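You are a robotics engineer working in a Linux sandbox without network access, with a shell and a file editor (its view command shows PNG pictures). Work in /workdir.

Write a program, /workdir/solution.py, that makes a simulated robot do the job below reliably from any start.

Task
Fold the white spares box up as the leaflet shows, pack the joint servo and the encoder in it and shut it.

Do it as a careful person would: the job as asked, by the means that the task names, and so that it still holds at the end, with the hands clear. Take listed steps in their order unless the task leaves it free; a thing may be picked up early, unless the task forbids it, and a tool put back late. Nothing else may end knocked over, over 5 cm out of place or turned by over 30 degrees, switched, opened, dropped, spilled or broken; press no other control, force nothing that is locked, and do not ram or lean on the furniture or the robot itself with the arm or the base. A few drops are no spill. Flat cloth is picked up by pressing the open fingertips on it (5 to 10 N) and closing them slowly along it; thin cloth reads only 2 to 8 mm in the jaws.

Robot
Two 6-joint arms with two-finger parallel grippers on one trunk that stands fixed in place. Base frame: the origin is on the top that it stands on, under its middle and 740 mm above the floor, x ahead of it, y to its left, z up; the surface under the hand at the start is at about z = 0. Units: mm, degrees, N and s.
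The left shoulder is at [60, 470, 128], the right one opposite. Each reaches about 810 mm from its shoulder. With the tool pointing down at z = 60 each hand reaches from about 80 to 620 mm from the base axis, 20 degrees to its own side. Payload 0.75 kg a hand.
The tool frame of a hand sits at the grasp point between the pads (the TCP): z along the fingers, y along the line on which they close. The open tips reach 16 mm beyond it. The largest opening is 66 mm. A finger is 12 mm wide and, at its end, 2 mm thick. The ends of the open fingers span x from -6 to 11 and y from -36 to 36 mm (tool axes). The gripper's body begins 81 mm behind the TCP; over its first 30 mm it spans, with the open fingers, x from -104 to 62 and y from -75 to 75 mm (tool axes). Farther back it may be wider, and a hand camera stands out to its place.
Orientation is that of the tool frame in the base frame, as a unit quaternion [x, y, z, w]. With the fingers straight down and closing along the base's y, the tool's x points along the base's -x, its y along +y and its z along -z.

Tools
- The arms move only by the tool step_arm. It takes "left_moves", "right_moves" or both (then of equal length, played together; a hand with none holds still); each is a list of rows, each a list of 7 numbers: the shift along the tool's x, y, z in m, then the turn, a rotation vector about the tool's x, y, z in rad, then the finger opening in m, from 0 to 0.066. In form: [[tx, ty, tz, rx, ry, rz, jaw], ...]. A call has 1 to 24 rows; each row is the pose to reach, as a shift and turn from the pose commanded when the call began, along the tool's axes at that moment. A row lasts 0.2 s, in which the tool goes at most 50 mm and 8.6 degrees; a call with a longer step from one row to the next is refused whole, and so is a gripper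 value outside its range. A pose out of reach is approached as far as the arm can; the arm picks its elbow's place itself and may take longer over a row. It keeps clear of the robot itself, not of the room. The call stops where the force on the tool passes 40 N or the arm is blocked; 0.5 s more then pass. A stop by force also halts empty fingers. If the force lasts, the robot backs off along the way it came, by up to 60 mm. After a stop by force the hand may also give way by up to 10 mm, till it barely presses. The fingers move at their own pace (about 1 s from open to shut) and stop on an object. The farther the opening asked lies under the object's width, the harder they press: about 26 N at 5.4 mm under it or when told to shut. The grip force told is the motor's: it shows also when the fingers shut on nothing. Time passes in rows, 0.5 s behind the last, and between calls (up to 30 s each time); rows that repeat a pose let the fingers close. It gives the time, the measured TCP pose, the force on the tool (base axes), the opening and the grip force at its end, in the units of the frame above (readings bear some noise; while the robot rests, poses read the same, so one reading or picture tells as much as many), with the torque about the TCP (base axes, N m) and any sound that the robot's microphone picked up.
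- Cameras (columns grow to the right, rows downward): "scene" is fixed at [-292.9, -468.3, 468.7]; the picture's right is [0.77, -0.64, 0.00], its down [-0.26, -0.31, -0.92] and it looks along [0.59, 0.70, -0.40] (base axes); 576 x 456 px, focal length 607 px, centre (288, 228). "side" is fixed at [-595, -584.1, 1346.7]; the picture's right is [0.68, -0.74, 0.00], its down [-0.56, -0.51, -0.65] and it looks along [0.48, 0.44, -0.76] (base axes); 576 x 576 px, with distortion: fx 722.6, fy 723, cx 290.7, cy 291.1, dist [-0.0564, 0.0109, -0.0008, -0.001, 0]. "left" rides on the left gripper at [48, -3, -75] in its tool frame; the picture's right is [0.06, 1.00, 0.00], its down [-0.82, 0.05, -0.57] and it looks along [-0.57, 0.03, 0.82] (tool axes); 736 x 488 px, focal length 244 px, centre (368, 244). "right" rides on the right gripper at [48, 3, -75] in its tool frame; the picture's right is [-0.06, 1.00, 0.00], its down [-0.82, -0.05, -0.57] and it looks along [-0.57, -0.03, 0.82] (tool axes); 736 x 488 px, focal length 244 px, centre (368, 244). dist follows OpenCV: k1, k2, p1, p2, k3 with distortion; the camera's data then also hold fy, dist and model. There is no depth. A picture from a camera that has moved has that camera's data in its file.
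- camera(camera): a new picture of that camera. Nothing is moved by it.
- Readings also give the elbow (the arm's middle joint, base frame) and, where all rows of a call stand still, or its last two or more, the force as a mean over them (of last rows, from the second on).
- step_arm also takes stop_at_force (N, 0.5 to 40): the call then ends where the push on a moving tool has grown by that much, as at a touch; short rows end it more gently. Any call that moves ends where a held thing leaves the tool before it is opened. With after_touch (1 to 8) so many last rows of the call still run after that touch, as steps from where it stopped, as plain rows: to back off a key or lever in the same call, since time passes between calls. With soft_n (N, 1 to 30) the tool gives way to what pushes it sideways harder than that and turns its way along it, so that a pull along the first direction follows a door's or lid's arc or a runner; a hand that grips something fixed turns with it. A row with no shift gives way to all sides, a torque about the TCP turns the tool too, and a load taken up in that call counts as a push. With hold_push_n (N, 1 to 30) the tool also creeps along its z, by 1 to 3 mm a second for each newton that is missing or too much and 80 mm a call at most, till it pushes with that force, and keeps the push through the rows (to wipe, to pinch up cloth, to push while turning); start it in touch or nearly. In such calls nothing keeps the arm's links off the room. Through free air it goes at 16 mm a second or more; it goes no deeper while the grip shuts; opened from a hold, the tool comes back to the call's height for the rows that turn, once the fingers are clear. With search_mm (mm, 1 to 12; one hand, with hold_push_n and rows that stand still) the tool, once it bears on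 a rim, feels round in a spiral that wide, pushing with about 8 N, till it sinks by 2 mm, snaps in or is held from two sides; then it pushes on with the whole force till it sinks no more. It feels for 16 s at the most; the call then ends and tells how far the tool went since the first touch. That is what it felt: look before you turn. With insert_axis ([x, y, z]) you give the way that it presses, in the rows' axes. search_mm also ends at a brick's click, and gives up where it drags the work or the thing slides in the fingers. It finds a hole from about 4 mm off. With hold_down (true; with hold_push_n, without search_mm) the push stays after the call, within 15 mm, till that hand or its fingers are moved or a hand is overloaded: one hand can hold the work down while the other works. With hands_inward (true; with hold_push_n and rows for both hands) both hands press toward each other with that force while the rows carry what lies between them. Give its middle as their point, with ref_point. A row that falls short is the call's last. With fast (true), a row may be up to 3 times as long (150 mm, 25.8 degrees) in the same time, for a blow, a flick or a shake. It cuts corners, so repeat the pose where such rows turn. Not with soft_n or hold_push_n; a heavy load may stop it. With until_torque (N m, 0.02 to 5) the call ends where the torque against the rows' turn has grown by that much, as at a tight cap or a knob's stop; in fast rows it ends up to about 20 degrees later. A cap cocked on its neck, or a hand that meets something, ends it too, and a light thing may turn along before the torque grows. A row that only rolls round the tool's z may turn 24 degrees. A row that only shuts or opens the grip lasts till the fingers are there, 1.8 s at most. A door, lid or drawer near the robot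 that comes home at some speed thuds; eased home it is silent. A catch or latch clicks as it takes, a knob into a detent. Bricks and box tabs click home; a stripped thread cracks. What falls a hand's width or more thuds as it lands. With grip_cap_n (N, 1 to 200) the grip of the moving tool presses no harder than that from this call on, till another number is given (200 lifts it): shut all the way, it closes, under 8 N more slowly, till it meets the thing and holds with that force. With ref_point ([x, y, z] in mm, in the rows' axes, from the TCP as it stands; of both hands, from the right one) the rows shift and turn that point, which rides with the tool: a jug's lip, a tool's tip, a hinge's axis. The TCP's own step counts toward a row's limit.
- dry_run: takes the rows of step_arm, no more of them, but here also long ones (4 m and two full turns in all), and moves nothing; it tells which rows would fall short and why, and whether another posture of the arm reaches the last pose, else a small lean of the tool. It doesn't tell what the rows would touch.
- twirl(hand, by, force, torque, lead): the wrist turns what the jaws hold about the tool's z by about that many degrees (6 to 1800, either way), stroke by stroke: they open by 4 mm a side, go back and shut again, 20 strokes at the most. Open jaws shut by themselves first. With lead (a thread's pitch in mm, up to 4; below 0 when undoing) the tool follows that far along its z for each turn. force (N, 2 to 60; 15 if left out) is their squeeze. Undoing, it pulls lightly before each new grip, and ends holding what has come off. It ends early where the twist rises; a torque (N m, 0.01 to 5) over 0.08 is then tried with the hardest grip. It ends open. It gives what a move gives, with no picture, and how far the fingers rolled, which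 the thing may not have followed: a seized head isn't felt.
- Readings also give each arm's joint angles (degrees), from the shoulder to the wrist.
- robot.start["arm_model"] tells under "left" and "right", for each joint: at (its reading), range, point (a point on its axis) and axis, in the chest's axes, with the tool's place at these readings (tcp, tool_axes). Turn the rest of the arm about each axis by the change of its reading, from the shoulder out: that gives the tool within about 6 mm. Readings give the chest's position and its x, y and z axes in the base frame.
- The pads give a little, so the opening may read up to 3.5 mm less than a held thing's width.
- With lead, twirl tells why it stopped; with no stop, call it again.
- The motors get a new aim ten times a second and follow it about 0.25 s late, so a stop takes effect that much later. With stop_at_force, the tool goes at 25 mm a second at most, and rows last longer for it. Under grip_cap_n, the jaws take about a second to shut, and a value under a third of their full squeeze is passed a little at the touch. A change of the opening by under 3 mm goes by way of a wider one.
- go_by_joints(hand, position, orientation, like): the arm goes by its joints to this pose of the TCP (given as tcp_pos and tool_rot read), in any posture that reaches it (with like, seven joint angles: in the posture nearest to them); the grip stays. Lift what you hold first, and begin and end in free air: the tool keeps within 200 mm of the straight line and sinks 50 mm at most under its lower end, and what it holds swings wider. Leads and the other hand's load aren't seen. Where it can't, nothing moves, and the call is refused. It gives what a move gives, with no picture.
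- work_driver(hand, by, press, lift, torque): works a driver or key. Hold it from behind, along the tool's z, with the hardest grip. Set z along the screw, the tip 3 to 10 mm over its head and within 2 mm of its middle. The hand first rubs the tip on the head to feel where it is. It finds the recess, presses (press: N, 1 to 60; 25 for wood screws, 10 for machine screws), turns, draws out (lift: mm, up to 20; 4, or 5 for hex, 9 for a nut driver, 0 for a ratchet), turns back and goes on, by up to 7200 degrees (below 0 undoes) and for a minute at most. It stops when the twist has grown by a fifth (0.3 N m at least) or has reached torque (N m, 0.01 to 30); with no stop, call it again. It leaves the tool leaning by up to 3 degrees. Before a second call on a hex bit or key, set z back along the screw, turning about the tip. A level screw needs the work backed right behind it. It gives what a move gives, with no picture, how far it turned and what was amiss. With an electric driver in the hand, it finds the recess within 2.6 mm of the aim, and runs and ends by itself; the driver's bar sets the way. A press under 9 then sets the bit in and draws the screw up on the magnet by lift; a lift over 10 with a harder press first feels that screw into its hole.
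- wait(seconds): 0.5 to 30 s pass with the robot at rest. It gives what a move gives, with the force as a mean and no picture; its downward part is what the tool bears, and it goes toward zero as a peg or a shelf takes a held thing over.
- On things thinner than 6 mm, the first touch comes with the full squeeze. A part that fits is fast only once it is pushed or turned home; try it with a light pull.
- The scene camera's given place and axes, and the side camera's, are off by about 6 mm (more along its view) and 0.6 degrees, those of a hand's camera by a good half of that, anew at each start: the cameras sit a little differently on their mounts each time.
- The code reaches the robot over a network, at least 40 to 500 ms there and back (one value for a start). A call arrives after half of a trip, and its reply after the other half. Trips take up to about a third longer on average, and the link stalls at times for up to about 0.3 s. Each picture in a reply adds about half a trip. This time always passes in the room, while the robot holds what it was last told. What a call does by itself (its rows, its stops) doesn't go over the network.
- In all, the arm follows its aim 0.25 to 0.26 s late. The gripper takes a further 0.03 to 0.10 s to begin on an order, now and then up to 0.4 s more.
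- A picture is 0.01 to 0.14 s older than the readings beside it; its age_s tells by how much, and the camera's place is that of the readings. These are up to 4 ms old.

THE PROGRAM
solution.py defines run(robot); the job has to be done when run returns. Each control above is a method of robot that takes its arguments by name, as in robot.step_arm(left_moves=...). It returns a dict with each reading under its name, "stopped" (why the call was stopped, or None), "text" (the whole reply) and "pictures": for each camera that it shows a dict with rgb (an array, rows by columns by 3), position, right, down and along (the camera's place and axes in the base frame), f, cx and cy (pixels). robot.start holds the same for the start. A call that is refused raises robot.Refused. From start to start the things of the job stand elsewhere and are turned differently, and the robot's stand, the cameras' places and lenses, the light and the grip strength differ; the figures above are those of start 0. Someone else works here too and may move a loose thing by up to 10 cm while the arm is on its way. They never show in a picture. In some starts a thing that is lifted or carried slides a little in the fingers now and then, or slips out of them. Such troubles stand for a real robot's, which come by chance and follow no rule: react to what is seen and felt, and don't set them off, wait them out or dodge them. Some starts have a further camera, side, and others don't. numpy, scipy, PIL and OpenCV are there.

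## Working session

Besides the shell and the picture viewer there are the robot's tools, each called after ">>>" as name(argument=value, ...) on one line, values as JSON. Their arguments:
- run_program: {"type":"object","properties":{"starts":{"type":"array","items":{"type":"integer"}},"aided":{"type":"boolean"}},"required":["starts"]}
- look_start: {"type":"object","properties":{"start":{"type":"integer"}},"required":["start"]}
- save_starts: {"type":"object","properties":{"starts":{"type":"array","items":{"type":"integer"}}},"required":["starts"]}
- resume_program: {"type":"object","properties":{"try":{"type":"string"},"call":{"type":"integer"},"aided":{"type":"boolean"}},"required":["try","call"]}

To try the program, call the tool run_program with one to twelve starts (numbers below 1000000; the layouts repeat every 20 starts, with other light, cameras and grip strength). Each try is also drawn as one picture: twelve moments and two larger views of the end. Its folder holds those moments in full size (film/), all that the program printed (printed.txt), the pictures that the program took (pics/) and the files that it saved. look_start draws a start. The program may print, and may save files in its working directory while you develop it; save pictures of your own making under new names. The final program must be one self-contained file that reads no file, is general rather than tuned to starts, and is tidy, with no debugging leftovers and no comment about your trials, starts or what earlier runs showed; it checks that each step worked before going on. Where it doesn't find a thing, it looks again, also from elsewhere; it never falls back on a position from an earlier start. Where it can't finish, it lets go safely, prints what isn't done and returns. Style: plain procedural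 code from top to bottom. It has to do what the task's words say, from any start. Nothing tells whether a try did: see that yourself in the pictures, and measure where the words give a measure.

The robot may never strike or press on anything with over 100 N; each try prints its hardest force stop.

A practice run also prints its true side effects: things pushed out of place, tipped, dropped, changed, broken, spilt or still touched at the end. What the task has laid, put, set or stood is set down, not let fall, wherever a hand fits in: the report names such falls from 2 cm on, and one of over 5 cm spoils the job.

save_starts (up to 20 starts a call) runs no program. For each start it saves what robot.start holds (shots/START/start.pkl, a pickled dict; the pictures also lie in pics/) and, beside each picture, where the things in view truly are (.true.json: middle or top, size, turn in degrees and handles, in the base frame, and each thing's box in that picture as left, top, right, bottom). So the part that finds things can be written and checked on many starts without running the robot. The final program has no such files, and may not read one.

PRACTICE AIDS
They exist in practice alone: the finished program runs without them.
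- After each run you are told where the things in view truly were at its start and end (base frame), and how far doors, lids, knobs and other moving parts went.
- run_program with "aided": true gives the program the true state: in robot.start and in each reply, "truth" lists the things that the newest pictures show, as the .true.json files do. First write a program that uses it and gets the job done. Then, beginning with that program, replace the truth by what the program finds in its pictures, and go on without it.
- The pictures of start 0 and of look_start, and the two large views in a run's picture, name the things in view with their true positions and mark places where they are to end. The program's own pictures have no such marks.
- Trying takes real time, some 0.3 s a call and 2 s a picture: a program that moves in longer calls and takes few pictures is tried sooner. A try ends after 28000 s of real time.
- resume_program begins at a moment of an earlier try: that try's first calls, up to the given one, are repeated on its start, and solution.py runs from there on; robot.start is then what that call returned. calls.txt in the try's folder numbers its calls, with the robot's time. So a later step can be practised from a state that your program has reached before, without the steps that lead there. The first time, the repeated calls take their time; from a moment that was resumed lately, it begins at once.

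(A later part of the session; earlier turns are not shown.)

>>> run_program(starts=[2,9,7,14,17], aided=true)

```text
start 2: the program ran to its end; ended at 128 s after 74 calls; force stops 0; side effects: none; picture: runs/061_start2/film.png
truly, at the start (base frame, mm): white spares box middle [135.0, 224.0, 2.0], turned 9.0 degrees; joint servo middle [98.0, -5.0, 10.0], turned 73.0 degrees; white spares box inside top [135.0, 226.0, 3.0], turned 9.0 degrees; encoder middle [264.0, -44.0, 10.0], turned 87.0 degrees; wiring chart middle [541.0, -497.0, 133.0], turned -90.0 degrees; signal trainer middle [282.0, -498.0, 33.0], turned -90.0 degrees; blue banana plug middle [407.0, -293.0, 6.0], turned -80.0 degrees; blue banana plug middle [367.0, -293.0, 6.0], turned -96.0 degrees; yellow banana plug middle [322.0, -293.0, 6.0], turned -93.0 degrees; yellow banana plug middle [282.0, -293.0, 6.0], turned -70.0 degrees; red banana plug middle [237.0, -293.0, 6.0], turned -100.0 degrees; white spares box right back ear middle [219.0, 344.0, 2.0], turned to 0.0 degrees (shut 90.0, open 0.0); white spares box right side middle [235.0, 239.0, 2.0], turned to -0.0 degrees (shut 90.0, open 0.0); blue patch lead middle [387.0, -192.0, 3.0]; leaflet middle [499.0, 148.0, 133.0], turned -81.0 degrees; white spares box right lid wing middle [194.0, 446.0, 2.0], turned to 0.0 degrees (shut 90.0, open 0.0)
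truly, at the end (base frame, mm): white spares box middle [135.0, 224.0, 2.0], turned 9.0 degrees; joint servo middle [48.0, -141.0, 10.0], turned 89.0 degrees; white spares box inside top [135.0, 226.0, 3.0], turned 9.0 degrees; encoder middle [111.0, -201.0, 10.0], turned 89.0 degrees; red banana plug middle [197.0, -293.0, 6.0], turned -100.0 degrees; white spares box right side middle [235.0, 239.0, 2.0], turned to -0.0 degrees (shut 90.0, open 0.0); red patch lead middle [217.0, -191.0, 3.0]; white spares box right back ear middle [219.0, 344.0, 2.0], turned to 0.0 degrees (shut 90.0, open 0.0); red banana plug middle [237.0, -293.0, 6.0], turned -100.0 degrees; white spares box back wall middle [119.0, 330.0, 2.0], turned to -0.0 degrees (shut 90.0, open 0.0); yellow banana plug middle [282.0, -293.0, 6.0], turned -70.0 degrees; white spares box right front ear middle [251.0, 133.0, 2.0], turned to -0.0 degrees (shut 90.0, open 0.0); yellow patch lead middle [302.0, -191.0, 3.0]; white spares box right lid wing middle [194.0, 446.0, 2.0], turned to 0.0 degrees (shut 90.0, open 0.0); yellow banana plug middle [322.0, -293.0, 6.0], turned -93.0 degrees; white spares box front wall middle [151.0, 119.0, 2.0], turned to -0.0 degrees (shut 90.0, open 0.0)
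truly, parts that move: white spares box right back ear turns from 90 (shut) to 0 (open) degrees: 0 at the start, 0 to 0 on the way, 0 at the end; white spares box right side turns from 90 (shut) to 0 (open) degrees: -0 at the start, -0 to -0 on the way, -0 at the end; white spares box right lid wing turns from 90 (shut) to 0 (open) degrees: 0 at the start, 0 to 0 on the way, 0 at the end; white spares box back wall turns from 90 (shut) to 0 (open) degrees: -0 at the start, -0 to -0 on the way, -0 at the end; white spares box right front ear turns from 90 (shut) to 0 (open) degrees: -0 at the start, -0 to -0 on the way, -0 at the end; white spares box left back ear turns from 90 (shut) to 0 (open) degrees: 0 at the start, 0 to 0 on the way, 0 at the end; white spares box lid turns from 90 (shut) to 0 (open) degrees: 0 at the start, 0 to 0 on the way, 0 at the end; white spares box left side turns from 90 (shut) to 0 (open) degrees: -0 at the start, -0 to -0 on the way, -0 at the end
gave up: the servo is not to be seen. Not done: fold the right side up, fold the left side up, fold the back ears in, fold the front ears in, roll the front wall over, crease the back wall, raise the back wall, fold the wings in, fold the flap in, pack the servo, pack the encoder, shut the lid.

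start 9: the program ran to its end; ended at 916 s after 384 calls; force stops 0; side effects: none; picture: runs/061_start9/film.png
truly, at the start (base frame, mm): white spares box middle [249.0, -55.0, 2.0], turned 5.0 degrees; joint servo middle [93.0, -165.0, 10.0], turned -79.0 degrees; white spares box inside top [249.0, -53.0, 3.0], turned 5.0 degrees; encoder middle [81.0, -291.0, 10.0], turned 38.0 degrees; blue banana plug middle [367.0, -443.0, 6.0], turned -96.0 degrees; yellow banana plug middle [322.0, -443.0, 6.0], turned -93.0 degrees; blue banana plug middle [407.0, -443.0, 6.0], turned -80.0 degrees; yellow banana plug middle [282.0, -443.0, 6.0], turned -70.0 degrees; blue patch lead middle [387.0, -342.0, 3.0]; yellow patch lead middle [302.0, -341.0, 3.0]; red banana plug middle [237.0, -443.0, 6.0], turned -100.0 degrees; red banana plug middle [197.0, -443.0, 6.0], turned -100.0 degrees; red patch lead middle [217.0, -341.0, 3.0]; signal trainer middle [282.0, -648.0, 33.0], turned -90.0 degrees; wiring chart middle [541.0, -648.0, 133.0], turned -90.0 degrees; white spares box inner wall middle [262.0, -216.0, 2.0], turned to 0.0 degrees (shut 90.0, open 0.0)
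truly, at the end (base frame, mm): white spares box middle [208.0, 29.0, 2.0], turned 2.0 degrees; joint servo middle [245.0, 34.0, 13.0], turned -87.0 degrees; white spares box inside top [208.0, 31.0, 3.0], turned 2.0 degrees; encoder middle [172.0, 31.0, 13.0], turned 89.0 degrees; white spares box wall top middle [211.0, -49.0, 51.0], turned to 81.2 degrees (shut 90.0, open 0.0); white spares box lid flap middle [211.0, -41.0, 34.0], turned to 87.9 degrees (shut 90.0, open 0.0); white spares box front wall middle [211.0, -53.0, 26.0], turned to 89.5 degrees (shut 90.0, open 0.0); white spares box inner wall middle [211.0, -45.0, 27.0], turned to 97.9 degrees (shut 90.0, open 0.0); white spares box right front ear middle [258.0, -48.0, 26.0], turned to 89.6 degrees (shut 90.0, open 0.0); white spares box left front ear middle [164.0, -51.0, 26.0], turned to 89.6 degrees (shut 90.0, open 0.0); white spares box back wall middle [206.0, 112.0, 26.0], turned to 87.3 degrees (shut 90.0, open 0.0); white spares box right back ear middle [255.0, 109.0, 26.0], turned to 89.4 degrees (shut 90.0, open 0.0); white spares box lid middle [208.0, 36.0, 52.0], turned to 91.5 degrees (shut 90.0, open 0.0); white spares box left back ear middle [157.0, 106.0, 26.0], turned to 89.4 degrees (shut 90.0, open 0.0); white spares box right lid wing middle [281.0, 35.0, 33.0], turned to 87.8 degrees (shut 90.0, open 0.0); white spares box right side middle [285.0, 32.0, 26.0], turned to 89.8 degrees (shut 90.0, open 0.0)
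truly, parts that move: white spares box inner wall turns from 90 (shut) to 0 (open) degrees: 0 at the start, -0.2 to 109.6 on the way, 97.9 at the end; white spares box lid flap turns from 90 (shut) to 0 (open) degrees: 0 at the start, -15.8 to 102.6 on the way, 87.9 at the end; white spares box wall top turns from 90 (shut) to 0 (open) degrees: -0 at the start, -1.4 to 97.3 on the way, 81.2 at the end; white spares box front wall turns from 90 (shut) to 0 (open) degrees: -0 at the start, -0.1 to 91.1 on the way, 89.5 at the end; white spares box lid turns from 90 (shut) to 0 (open) degrees: 0 at the start, -1.7 to 91.5 on the way, 91.5 at the end; white spares box right lid wing turns from 90 (shut) to 0 (open) degrees: 0 at the start, 0 to 149.4 on the way, 87.8 at the end; white spares box left lid wing turns from 90 (shut) to 0 (open) degrees: 0 at the start, 0 to 150.6 on the way, 87.9 at the end; white spares box back wall turns from 90 (shut) to 0 (open) degrees: -0 at the start, -0.2 to 90.5 on the way, 87.3 at the end
while trying to pack the encoder: the encoder isn't in the fingers
The box is folded, packed and shut.

start 7: the program ran to its end; ended at 1170 s after 491 calls; force stops 0; side effects: none; picture: runs/061_start7/film.png
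truly, at the start (base frame, mm): white spares box middle [90.0, 154.0, 2.0], turned -4.0 degrees; joint servo middle [249.0, -96.0, 10.0], turned -87.0 degrees; white spares box inside top [90.0, 156.0, 3.0], turned -4.0 degrees; encoder middle [396.0, -39.0, 10.0], turned 108.0 degrees; white spares box right front ear middle [184.0, 41.0, 2.0], turned to -0.0 degrees (shut 90.0, open 0.0); white spares box right side middle [191.0, 148.0, 2.0], turned to -0.0 degrees (shut 90.0, open 0.0); white spares box inner wall middle [80.0, -7.0, 2.0], turned to 0.0 degrees (shut 90.0, open 0.0); white spares box wall top middle [82.0, 20.0, 2.0], turned to -0.0 degrees (shut 90.0, open 0.0); white spares box front wall middle [83.0, 48.0, 2.0], turned to -0.0 degrees (shut 90.0, open 0.0); leaflet middle [501.0, 251.0, 133.0], turned -88.0 degrees; yellow patch lead middle [302.0, -241.0, 3.0]; red patch lead middle [217.0, -241.0, 3.0]; blue patch lead middle [387.0, -242.0, 3.0]; white spares box right back ear middle [198.0, 253.0, 2.0], turned to 0.0 degrees (shut 90.0, open 0.0); white spares box right lid wing middle [194.0, 358.0, 2.0], turned to 0.0 degrees (shut 90.0, open 0.0); white spares box left front ear middle [-18.0, 54.0, 2.0], turned to -0.0 degrees (shut 90.0, open 0.0)
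truly, at the end (base frame, mm): white spares box middle [201.0, 34.0, 2.0], turned 1.0 degrees; joint servo middle [237.0, 37.0, 13.0], turned -90.0 degrees; white spares box inside top [201.0, 36.0, 3.0], turned 1.0 degrees; encoder middle [171.0, 38.0, 13.0], turned -54.0 degrees; white spares box wall top middle [201.0, -44.0, 50.0], turned to 93.7 degrees (shut 90.0, open 0.0); white spares box lid flap middle [201.0, -36.0, 32.0], turned to 87.5 degrees (shut 90.0, open 0.0); white spares box front wall middle [201.0, -48.0, 26.0], turned to 89.4 degrees (shut 90.0, open 0.0); white spares box right front ear middle [249.0, -44.0, 26.0], turned to 89.6 degrees (shut 90.0, open 0.0); white spares box inner wall middle [201.0, -40.0, 26.0], turned to 85.5 degrees (shut 90.0, open 0.0); white spares box left front ear middle [154.0, -45.0, 26.0], turned to 89.6 degrees (shut 90.0, open 0.0); white spares box back wall middle [200.0, 117.0, 26.0], turned to 87.3 degrees (shut 90.0, open 0.0); white spares box right back ear middle [249.0, 113.0, 26.0], turned to 89.4 degrees (shut 90.0, open 0.0); white spares box lid middle [200.0, 41.0, 51.0], turned to 92.0 degrees (shut 90.0, open 0.0); white spares box left back ear middle [151.0, 112.0, 26.0], turned to 89.4 degrees (shut 90.0, open 0.0); white spares box right lid wing middle [273.0, 39.0, 32.0], turned to 88.1 degrees (shut 90.0, open 0.0); white spares box right side middle [277.0, 35.0, 26.0], turned to 89.6 degrees (shut 90.0, open 0.0)
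truly, parts that move: white spares box right front ear turns from 90 (shut) to 0 (open) degrees: -0 at the start, -73.4 to 154 on the way, 89.6 at the end; white spares box right side turns from 90 (shut) to 0 (open) degrees: -0 at the start, -0 to 159.3 on the way, 89.6 at the end; white spares box inner wall turns from 90 (shut) to 0 (open) degrees: 0 at the start, -0.1 to 109.2 on the way, 85.5 at the end; white spares box wall top turns from 90 (shut) to 0 (open) degrees: -0 at the start, -0.5 to 97.3 on the way, 93.7 at the end; white spares box front wall turns from 90 (shut) to 0 (open) degrees: -0 at the start, -0.1 to 91 on the way, 89.4 at the end; white spares box right back ear turns from 90 (shut) to 0 (open) degrees: 0 at the start, -73.3 to 153.4 on the way, 89.4 at the end; white spares box right lid wing turns from 90 (shut) to 0 (open) degrees: 0 at the start, 0 to 152.3 on the way, 88.1 at the end; white spares box left front ear turns from 90 (shut) to 0 (open) degrees: -0 at the start, -65.4 to 154.7 on the way, 89.6 at the end
sliding the blank: row 5 steps farther than a row can; nothing moved
sliding the blank: row 5 steps farther than a row can; nothing moved
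sliding the blank: row 5 steps farther than a row can; nothing moved
sliding the blank: row 5 steps farther than a row can; nothing moved
sliding the blank: row 5 steps farther than a row can; nothing moved
sliding the blank: row 5 steps farther than a row can; nothing moved
sliding the blank: row 5 steps farther than a row can; nothing moved
sliding the blank: row 5 steps farther than a row can; nothing moved
sliding the blank: row 5 steps farther than a row can; nothing moved
sliding the blank: row 5 steps farther than a row can; nothing moved
while trying to pack the encoder: the right hand can't reach [403. -29.  76.]
gave up: could not shut the lid. Not done: shut the lid.

start 14: the program ran to its end; ended at 6 s after 4 calls; force stops 0; side effects: none; picture: runs/061_start14/film.png
truly, at the start (base frame, mm): white spares box middle [201.0, -20.0, 2.0], turned 35.0 degrees; joint servo middle [212.0, -210.0, 10.0], turned 42.0 degrees; white spares box inside top [200.0, -19.0, 3.0], turned 35.0 degrees; encoder middle [411.0, -173.0, 10.0], turned 141.0 degrees; white spares box right side middle [284.0, 39.0, 2.0], turned to -0.0 degrees (shut 90.0, open 0.0); white spares box right front ear middle [346.0, -49.0, 2.0], turned to -0.0 degrees (shut 90.0, open 0.0); white spares box right back ear middle [222.0, 125.0, 2.0], turned to 0.0 degrees (shut 90.0, open 0.0); white spares box front wall middle [263.0, -107.0, 2.0], turned to -0.0 degrees (shut 90.0, open 0.0); white spares box wall top middle [279.0, -129.0, 2.0], turned to -0.0 degrees (shut 90.0, open 0.0); white spares box inner wall middle [295.0, -152.0, 2.0], turned to 0.0 degrees (shut 90.0, open 0.0); leaflet middle [624.0, 97.0, 133.0], turned -89.0 degrees; white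 spares box back wall middle [140.0, 67.0, 2.0], turned to -0.0 degrees (shut 90.0, open 0.0); red patch lead middle [317.0, -341.0, 3.0]; yellow patch lead middle [402.0, -341.0, 3.0]; white spares box right lid wing middle [153.0, 204.0, 2.0], turned to 0.0 degrees (shut 90.0, open 0.0); white spares box left side middle [119.0, -79.0, 2.0], turned to -0.0 degrees (shut 90.0, open 0.0)
truly, at the end (base frame, mm): white spares box middle [201.0, -20.0, 2.0], turned 35.0 degrees; joint servo middle [212.0, -210.0, 10.0], turned 42.0 degrees; white spares box inside top [200.0, -19.0, 3.0], turned 35.0 degrees; encoder middle [411.0, -173.0, 10.0], turned 141.0 degrees; white spares box right side middle [284.0, 39.0, 2.0], turned to -0.0 degrees (shut 90.0, open 0.0); white spares box right front ear middle [346.0, -49.0, 2.0], turned to -0.0 degrees (shut 90.0, open 0.0); white spares box right back ear middle [222.0, 125.0, 2.0], turned to 0.0 degrees (shut 90.0, open 0.0); white spares box front wall middle [263.0, -107.0, 2.0], turned to -0.0 degrees (shut 90.0, open 0.0); white spares box wall top middle [279.0, -129.0, 2.0], turned to -0.0 degrees (shut 90.0, open 0.0); white spares box inner wall middle [295.0, -152.0, 2.0], turned to 0.0 degrees (shut 90.0, open 0.0); leaflet middle [624.0, 97.0, 133.0], turned -89.0 degrees; white spares box back wall middle [140.0, 67.0, 2.0], turned to -0.0 degrees (shut 90.0, open 0.0); red patch lead middle [317.0, -341.0, 3.0]; yellow patch lead middle [402.0, -341.0, 3.0]; white spares box right lid wing middle [153.0, 204.0, 2.0], turned to 0.0 degrees (shut 90.0, open 0.0); white spares box left side middle [119.0, -79.0, 2.0], turned to -0.0 degrees (shut 90.0, open 0.0)
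truly, parts that move: white spares box right side turns from 90 (shut) to 0 (open) degrees: -0 at the start, -0 to -0 on the way, -0 at the end; white spares box right front ear turns from 90 (shut) to 0 (open) degrees: -0 at the start, -0 to -0 on the way, -0 at the end; white spares box right back ear turns from 90 (shut) to 0 (open) degrees: 0 at the start, 0 to 0 on the way, 0 at the end; white spares box front wall turns from 90 (shut) to 0 (open) degrees: -0 at the start, -0 to -0 on the way, -0 at the end; white spares box wall top turns from 90 (shut) to 0 (open) degrees: -0 at the start, -0 to -0 on the way, -0 at the end; white spares box inner wall turns from 90 (shut) to 0 (open) degrees: 0 at the start, 0 to 0 on the way, 0 at the end; white spares box back wall turns from 90 (shut) to 0 (open) degrees: -0 at the start, -0 to -0 on the way, -0 at the end; white spares box right lid wing turns from 90 (shut) to 0 (open) degrees: 0 at the start, 0 to 0 on the way, 0 at the end
gave up: row 1 steps farther than a row can; nothing moved. Not done: fold the right side up, fold the left side up, fold the back ears in, fold the front ears in, roll the front wall over, crease the back wall, raise the back wall, fold the wings in, fold the flap in, pack the servo, pack the encoder, shut the lid.

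start 17: the program ran to its end; ended at 903 s after 372 calls; force stops 0; side effects: none; picture: runs/061_start17/film.png
truly, at the start (base frame, mm): white spares box middle [317.0, 139.0, 2.0], turned 22.0 degrees; joint servo middle [217.0, -92.0, 10.0], turned 4.0 degrees; white spares box inside top [316.0, 140.0, 3.0], turned 22.0 degrees; encoder middle [330.0, -153.0, 10.0], turned -61.0 degrees; white spares box right side middle [410.0, 177.0, 2.0], turned to -0.0 degrees (shut 90.0, open 0.0); white spares box right back ear middle [371.0, 274.0, 2.0], turned to 0.0 degrees (shut 90.0, open 0.0); white spares box back wall middle [277.0, 237.0, 2.0], turned to -0.0 degrees (shut 90.0, open 0.0); leaflet middle [578.0, 149.0, 133.0], turned -87.0 degrees; white spares box right front ear middle [451.0, 77.0, 2.0], turned to -0.0 degrees (shut 90.0, open 0.0); white spares box front wall middle [356.0, 40.0, 2.0], turned to -0.0 degrees (shut 90.0, open 0.0); white spares box right lid wing middle [322.0, 368.0, 2.0], turned to 0.0 degrees (shut 90.0, open 0.0); white spares box left side middle [223.0, 101.0, 2.0], turned to -0.0 degrees (shut 90.0, open 0.0); white spares box lid middle [239.0, 331.0, 2.0], turned to 0.0 degrees (shut 90.0, open 0.0); white spares box inner wall middle [377.0, -11.0, 2.0], turned to 0.0 degrees (shut 90.0, open 0.0); white spares box left back ear middle [183.0, 199.0, 2.0], turned to 0.0 degrees (shut 90.0, open 0.0); red patch lead middle [317.0, -291.0, 3.0]
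truly, at the end (base frame, mm): white spares box middle [207.0, 33.0, 2.0], turned 3.0 degrees; joint servo middle [231.0, 37.0, 13.0], turned 93.0 degrees; white spares box inside top [207.0, 35.0, 3.0], turned 3.0 degrees; encoder middle [172.0, 33.0, 13.0], turned 95.0 degrees; white spares box wall top middle [211.0, -46.0, 50.0], turned to 91.3 degrees (shut 90.0, open 0.0); white spares box lid flap middle [211.0, -37.0, 32.0], turned to 87.6 degrees (shut 90.0, open 0.0); white spares box front wall middle [212.0, -49.0, 26.0], turned to 89.4 degrees (shut 90.0, open 0.0); white spares box inner wall middle [211.0, -42.0, 26.0], turned to 87.9 degrees (shut 90.0, open 0.0); white spares box left front ear middle [164.0, -48.0, 26.0], turned to 89.6 degrees (shut 90.0, open 0.0); white spares box back wall middle [203.0, 115.0, 26.0], turned to 87.3 degrees (shut 90.0, open 0.0); white spares box right back ear middle [252.0, 114.0, 26.0], turned to 89.4 degrees (shut 90.0, open 0.0); white spares box lid middle [207.0, 40.0, 51.0], turned to 91.9 degrees (shut 90.0, open 0.0); white spares box left back ear middle [154.0, 109.0, 26.0], turned to 89.4 degrees (shut 90.0, open 0.0); white spares box right lid wing middle [280.0, 40.0, 33.0], turned to 87.9 degrees (shut 90.0, open 0.0); white spares box right side middle [284.0, 37.0, 26.0], turned to 89.8 degrees (shut 90.0, open 0.0); white spares box left lid wing middle [135.0, 33.0, 33.0], turned to 87.9 degrees (shut 90.0, open 0.0)
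truly, parts that move: white spares box right side turns from 90 (shut) to 0 (open) degrees: -0 at the start, -0 to 160 on the way, 89.8 at the end; white spares box right back ear turns from 90 (shut) to 0 (open) degrees: 0 at the start, -75.5 to 153.1 on the way, 89.4 at the end; white spares box back wall turns from 90 (shut) to 0 (open) degrees: -0 at the start, -0.1 to 90.5 on the way, 87.3 at the end; white spares box right front ear turns from 90 (shut) to 0 (open) degrees: -0 at the start, -75.5 to 154.4 on the way, 89.6 at the end; white spares box front wall turns from 90 (shut) to 0 (open) degrees: -0 at the start, -0.1 to 91.1 on the way, 89.4 at the end; white spares box right lid wing turns from 90 (shut) to 0 (open) degrees: 0 at the start, 0 to 150.4 on the way, 87.9 at the end; white spares box left side turns from 90 (shut) to 0 (open) degrees: -0 at the start, -0 to 157.1 on the way, 90.1 at the end; white spares box lid turns from 90 (shut) to 0 (open) degrees: 0 at the start, -1.7 to 91.9 on the way, 91.9 at the end
The box is folded, packed and shut.
```

```bash
cd /workdir && wc -l dev/*.py && ls runs | tail -5
```

```text
   49 dev/clear.py
   94 dev/harness.py
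  253 dev/motion.py
  139 dev/seeing.py
   21 dev/t_track.py
  572 dev/task.py
  456 dev/vision.py
 1584 total
061_start14
061_start17
061_start2
061_start7
061_start9
```

```bash
cd /workdir && cat dev/motion.py
```

```text
import re

import cv2
import numpy as np
from scipy.spatial.transform import Rotation as Rot

HANDS = ("left", "right")
X, Y, Z = np.eye(3)
DOWN = np.diag([-1.0, 1.0, -1.0])
TIP = np.array([3.0, 0.0, 16.0])
HULL = np.array([(x, y * s, z) for s in (-1, 1) for x, y, z in
                 ((22, 75, -81), (-22, 75, -81), (64, 20, -72), (-118, 23, -92), (-118, 23, -145), (-70, 23, -92))])
USED = [0, 1, 3, 4, 5, 6]
STIFFNESS = np.array([150.0, 190.0, 290.0, 70.0, 50.0, 10.0])

arms = {}
box = {}
state = {}


def turn(axis, degrees):
    return cv2.Rodrigues(np.radians(degrees) * np.asarray(axis, float))[0]


def from_vector(v):
    return cv2.Rodrigues(np.asarray(v, float))[0]


def to_vector(R):
    return Rot.from_matrix(R).as_rotvec()


def forward(hand, q):
    arm = arms[hand]
    R, t, axes, points = np.eye(3), np.zeros(3), [], []
    for axis, point, angle in zip(arm["axes"], arm["points"], q - arm["at"]):
        axes.append(R @ axis)
        points.append(R @ point + t)
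        Q = turn(axis, angle)
        t, R = t + R @ (point - Q @ point), R @ Q
    return R @ arm["tcp"] + t, R @ arm["tool"], np.array(axes), np.array(points)


def inverse(hand, p, R, q):
    q = np.array(q, float)
    for _ in range(40):
        here, Q, axes, points = forward(hand, q)
        miss = np.r_[p - here, 200 * to_vector(R @ Q.T)]
        if np.linalg.norm(miss) < 0.01:
            break
        J = np.c_[np.cross(axes, here - points), 200 * axes].T
        step = np.degrees(np.linalg.solve(J.T @ J + 9 * np.eye(6), J.T @ miss))
        q += step * min(1.0, 20 / abs(step).max())
    return q


def note(reply):
    for hand in HANDS:
        arm = arms[hand]
        p, R = np.array(reply[hand + "_tcp_pos"]), Rot.from_quat(reply[hand + "_tool_rot"]).as_matrix()
        arm["read"] = p, R
        arm["q"] = inverse(hand, p, R, np.array(reply[hand + "_joint angles"])[USED])
        arm["width"] = reply[hand + "_grip_width"]
        arm["force"] = np.array(reply[hand + "_wrist_force"])  # dev
    state["clicked"] = state.get("clicked") or "click" in str(reply.get("heard"))
    return reply


def set_up_arms(start):
    chest, chest_axes = np.array(start["chest position"]), np.array(start["chest axes"])
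    for hand in HANDS:
        m = start["arm_model"][hand]
        axes = np.array(m["axis"])[USED] @ chest_axes
        arms[hand] = dict(
            at=np.array(m["at"])[USED], limits=np.array(m["range"])[USED],
            axes=axes / np.linalg.norm(axes, axis=1)[:, None],
            points=np.array(m["point"])[USED] @ chest_axes + chest,
            tcp=np.array(m["tcp"]) @ chest_axes + chest,
            tool=Rot.from_matrix((np.array(m["tool_axes"]) @ chest_axes).T).as_matrix(),
            offset=np.zeros(6), mount=np.zeros(6), jaw=66.0, push=np.zeros(3))
    note(start)
    for arm in arms.values():
        arm["sent"] = arm["read"]


def tip_pose(hand, q=None):
    p, R = forward(hand, (arms[hand]["q"] if q is None else q) + arms[hand]["offset"])[:2]
    return p + R @ TIP, R


def anchor(robot):
    """Rows count from the commanded pose, which no reading tells. This sets it to a known one."""
    for hand in HANDS:
        arm = arms[hand]
        q = arm["aim"] if "aim" in arm else arm["q"]
        p, R = arm["read"]
        try:
            note(robot.go_by_joints(hand=hand, position=p.tolist(), orientation=Rot.from_matrix(R).as_quat().tolist()))
        except robot.Refused as refusal:
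            print(f"the {hand} hand stays as it is:", refusal)
        else:
            arm["sent"] = p, R
        arm["aim"] = inverse(hand, p, R, q)
    state["adrift"] = False


def posture(yaw=0, x=0, y=0):
    """Fingers down, turned by yaw about the vertical, the wrist leaning toward +x and +y by so many degrees."""
    return from_vector(np.radians([-y, x, 0.0])) @ turn(Z, yaw) @ DOWN


def at(x, y, z, R, jaw=0, speed=100, offset=0, push=(0, 0, 0)):
    """A waypoint in the box's frame, for the point between the fingertips that lies offset along the closing line."""
    tip = np.array([x, y, z], float) - offset * R[:, 1]
    return box["p"] + box["R"] @ tip, box["R"] @ R, jaw, speed, box["R"] @ push


class Trouble(Exception):
    pass


def solve(hand, tip, R, near):
    """The joint readings that put the fingertips there, or None if the arm can't."""
    arm = arms[hand]
    q = inverse(hand, tip - R @ TIP, R, near + arm["offset"]) - arm["offset"]
    within = (q > arm["limits"][:, 0] + 1).all() and (q < arm["limits"][:, 1] - 1).all()
    return q if within and np.linalg.norm(tip_pose(hand, q)[0] - tip) < 0.5 else None


def has_room(hand, waypoint, ahead=355):
    """Whether the hand gets there, clear of the robot's stand and base and of a leaflet that may lean back from x = ahead."""
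    tip, R = waypoint[:2]
    q = inverse(hand, tip - R @ TIP, R, arms[hand]["aim"])
    q[5] = (q[5] + 180) % 360 - 180
    corners = tip + (HULL - TIP) @ R.T
    from_stand = corners[:, :2] + np.outer(np.maximum(corners[:, 2] - 80, 0), [0.26, 0])
    return (solve(hand, tip, R, q) is not None and (corners @ [1, 0, -0.51]).max() < ahead
            and np.linalg.norm(from_stand, axis=1).min() > 58 and np.linalg.norm(tip[:2]) > 80
            and np.linalg.norm((tip - arms[hand]["points"][0])[:2]) > 175)


def within_reach(hand, path):
    """The first part of a path, as far as the arm's joints can follow it."""
    q = arms[hand]["aim"]
    for k, (tip, R, *_) in enumerate(path):
        q = solve(hand, tip, R, q)
        if q is None:
            return path[:k]
    return path


def command(hand, q, trend, push):
    """The pose to ask for so that soft joints with friction get to q and the fingertips push with that force."""
    p, R, axes, points = forward(hand, q)
    wrist = p - 200 * R[:, 2]
    weights = [(1, 0.8, (points[1] + points[2]) / 2), (2, 0.7, (points[2] + wrist) / 2), (5, 0.9, p - R @ [10, 0, 110])]
    load = sum((np.arange(6) <= joint) * mass * (np.cross(place - points, -9.81e-3 * Z) * axes).sum(1)
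               for joint, mass, place in weights)
    sag = load * [0, 0.187, 0.1, 0.6, 0.4, 0]
    stiction = np.array([0.17, 0.43 + 0.11 * abs(load[1]), 0.52, 0.14, 0.21, 0.15])
    torque = (np.cross(p + R @ TIP - points, push) * axes).sum(1) / 1000
    return forward(hand, q - sag + stiction * trend * (1 - 0.025 * np.linalg.norm(push)) + np.degrees(torque / STIFFNESS))[:2]


def rotation_between(hand, R0, R, roll):
    """Splits a turn into a swing of the fingers' direction and a twist about it that keeps the wrist within its range."""
    normal = np.cross(R0[:, 2], R[:, 2])
    swing = normal * np.arctan2(np.linalg.norm(normal), R0[:, 2] @ R[:, 2]) / (np.linalg.norm(normal) + 1e-12)
    twist = np.degrees(to_vector((from_vector(swing) @ R0).T @ R)[2])
    sense = np.sign(arms[hand]["axes"][5] @ arms[hand]["tool"][:, 2])
    if abs(twist) > 90 and abs(roll + sense * twist) > 180:
        twist -= 360 * np.sign(twist)
    return swing, twist, roll + sense * twist


def row_poses(paths):
    """Cuts paths of waypoints (tip, turn, jaw, speed, push), played together, into poses a row apart."""
    poses = {hand: [] for hand in paths}
    last = {hand: tip_pose(hand, arms[hand]["aim"]) + (arms[hand]["push"], arms[hand]["aim"][5]) for hand in paths}
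    for leg in range(max(len(path) for path in paths.values())):
        goals = {hand: path[min(leg, len(path) - 1)] for hand, path in paths.items()}
        turns, count = {}, 1
        for hand, (p, R, jaw, speed, push) in goals.items():
            p0, R0, push0, roll = last[hand]
            swing, twist, _ = turns[hand] = rotation_between(hand, R0, R, roll)
            count = max(count, np.linalg.norm(p - p0) / (0.2 * speed), np.linalg.norm(push - push0) / 5,
                        np.hypot(np.degrees(np.linalg.norm(swing)), twist) / 7)
        count = int(np.ceil(count - 0.01))
        for hand, (p, R, jaw, _, push) in goals.items():
            (p0, R0, push0, _), (swing, twist, roll) = last[hand], turns[hand]
            for s in np.arange(1, count + 1) / count:
                between = from_vector(s * swing) @ R0 @ turn(Z, s * twist)
                poses[hand].append((p0 + s * (p - p0), between, jaw, push0 + s * (push - push0)))
            last[hand] = p, R, push, roll
    return poses


def glide(robot, **paths):
    """Leads one hand or both along their paths. A hand without one keeps its place and its push."""
    options = {k: paths.pop(k) for k in list(paths) if k not in HANDS}
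    plans = {}
    for hand, poses in row_poses(paths).items():
        q, trend, plans[hand] = arms[hand]["aim"], np.zeros(6), []
        for tip, R, jaw, push in poses + poses[-1:]:
            before, q = q, solve(hand, tip, R, q)
            if q is None:
                raise Trouble(f"the {hand} hand can't reach {tip.round()}")
            trend = np.clip(trend + (q - before) / 0.15, -1, 1)
            plans[hand].append(dict(sent=command(hand, q, trend, push), aim=q, jaw=jaw, push=push))
        plans[hand].append(dict(plans[hand][-1], sent=command(hand, q, 0, push)))
    done, total = 0, len(plans[hand])
    while done < total:
        count = -(-(total - done) // -(-(total - done) // 24))
        before = {hand: dict(arms[hand]) for hand in HANDS}
        rows = {}
        for hand, plan in plans.items():
            p0, R0 = arms[hand]["sent"]
            rows[hand + "_moves"] = [[*map(float, (row["sent"][0] - p0) @ R0 / 1000), *map(float, to_vector(R0.T @ row["sent"][1])),
                                      float(row["jaw"]) / 1000] for row in plan[done:done + count]]
        try:
            reply = note(robot.step_arm(**rows, **options))
        except robot.Refused as refusal:
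            raise Trouble(refusal)
        hitch = " ".join(str(value) for key, value in reply.items() if (key == "stopped" or "out of reach" in key) and value)
        if not hitch:
            for hand, plan in plans.items():
                arms[hand].update(plan[done + count - 1])
            done += count
            continue
        # A stop makes both arms take the place where they were as their command.
        robot.log_line('   hitch ' + hitch[:200])  # dev
        state["adrift"] = True
        slip = re.match(r"stopped in row (\d+).*held thing left", hitch)
        row = max(0, int(slip[1]) - 3) if slip else 0
        for hand in HANDS:
            if slip and hand in plans and row:
                place = forward(hand, plans[hand][done + row - 1]["aim"])[:2]
            else:
                place = (arms[hand] if hand in plans and not slip else before[hand])["read"]
            plans.setdefault(hand, [{key: before[hand][key] for key in ("sent", "aim", "jaw", "push")}] * total)
            arms[hand].update(sent=place, aim=arms[hand]["q"], push=np.zeros(3))
        if not slip:
            raise Trouble(hitch)
        done += row + 1
    robot.mark()  # dev


def move(robot, hand, *path, **options):
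    glide(robot, **{hand: path}, **options)


def pause(robot, seconds):
    note(robot.wait(seconds=seconds))
```

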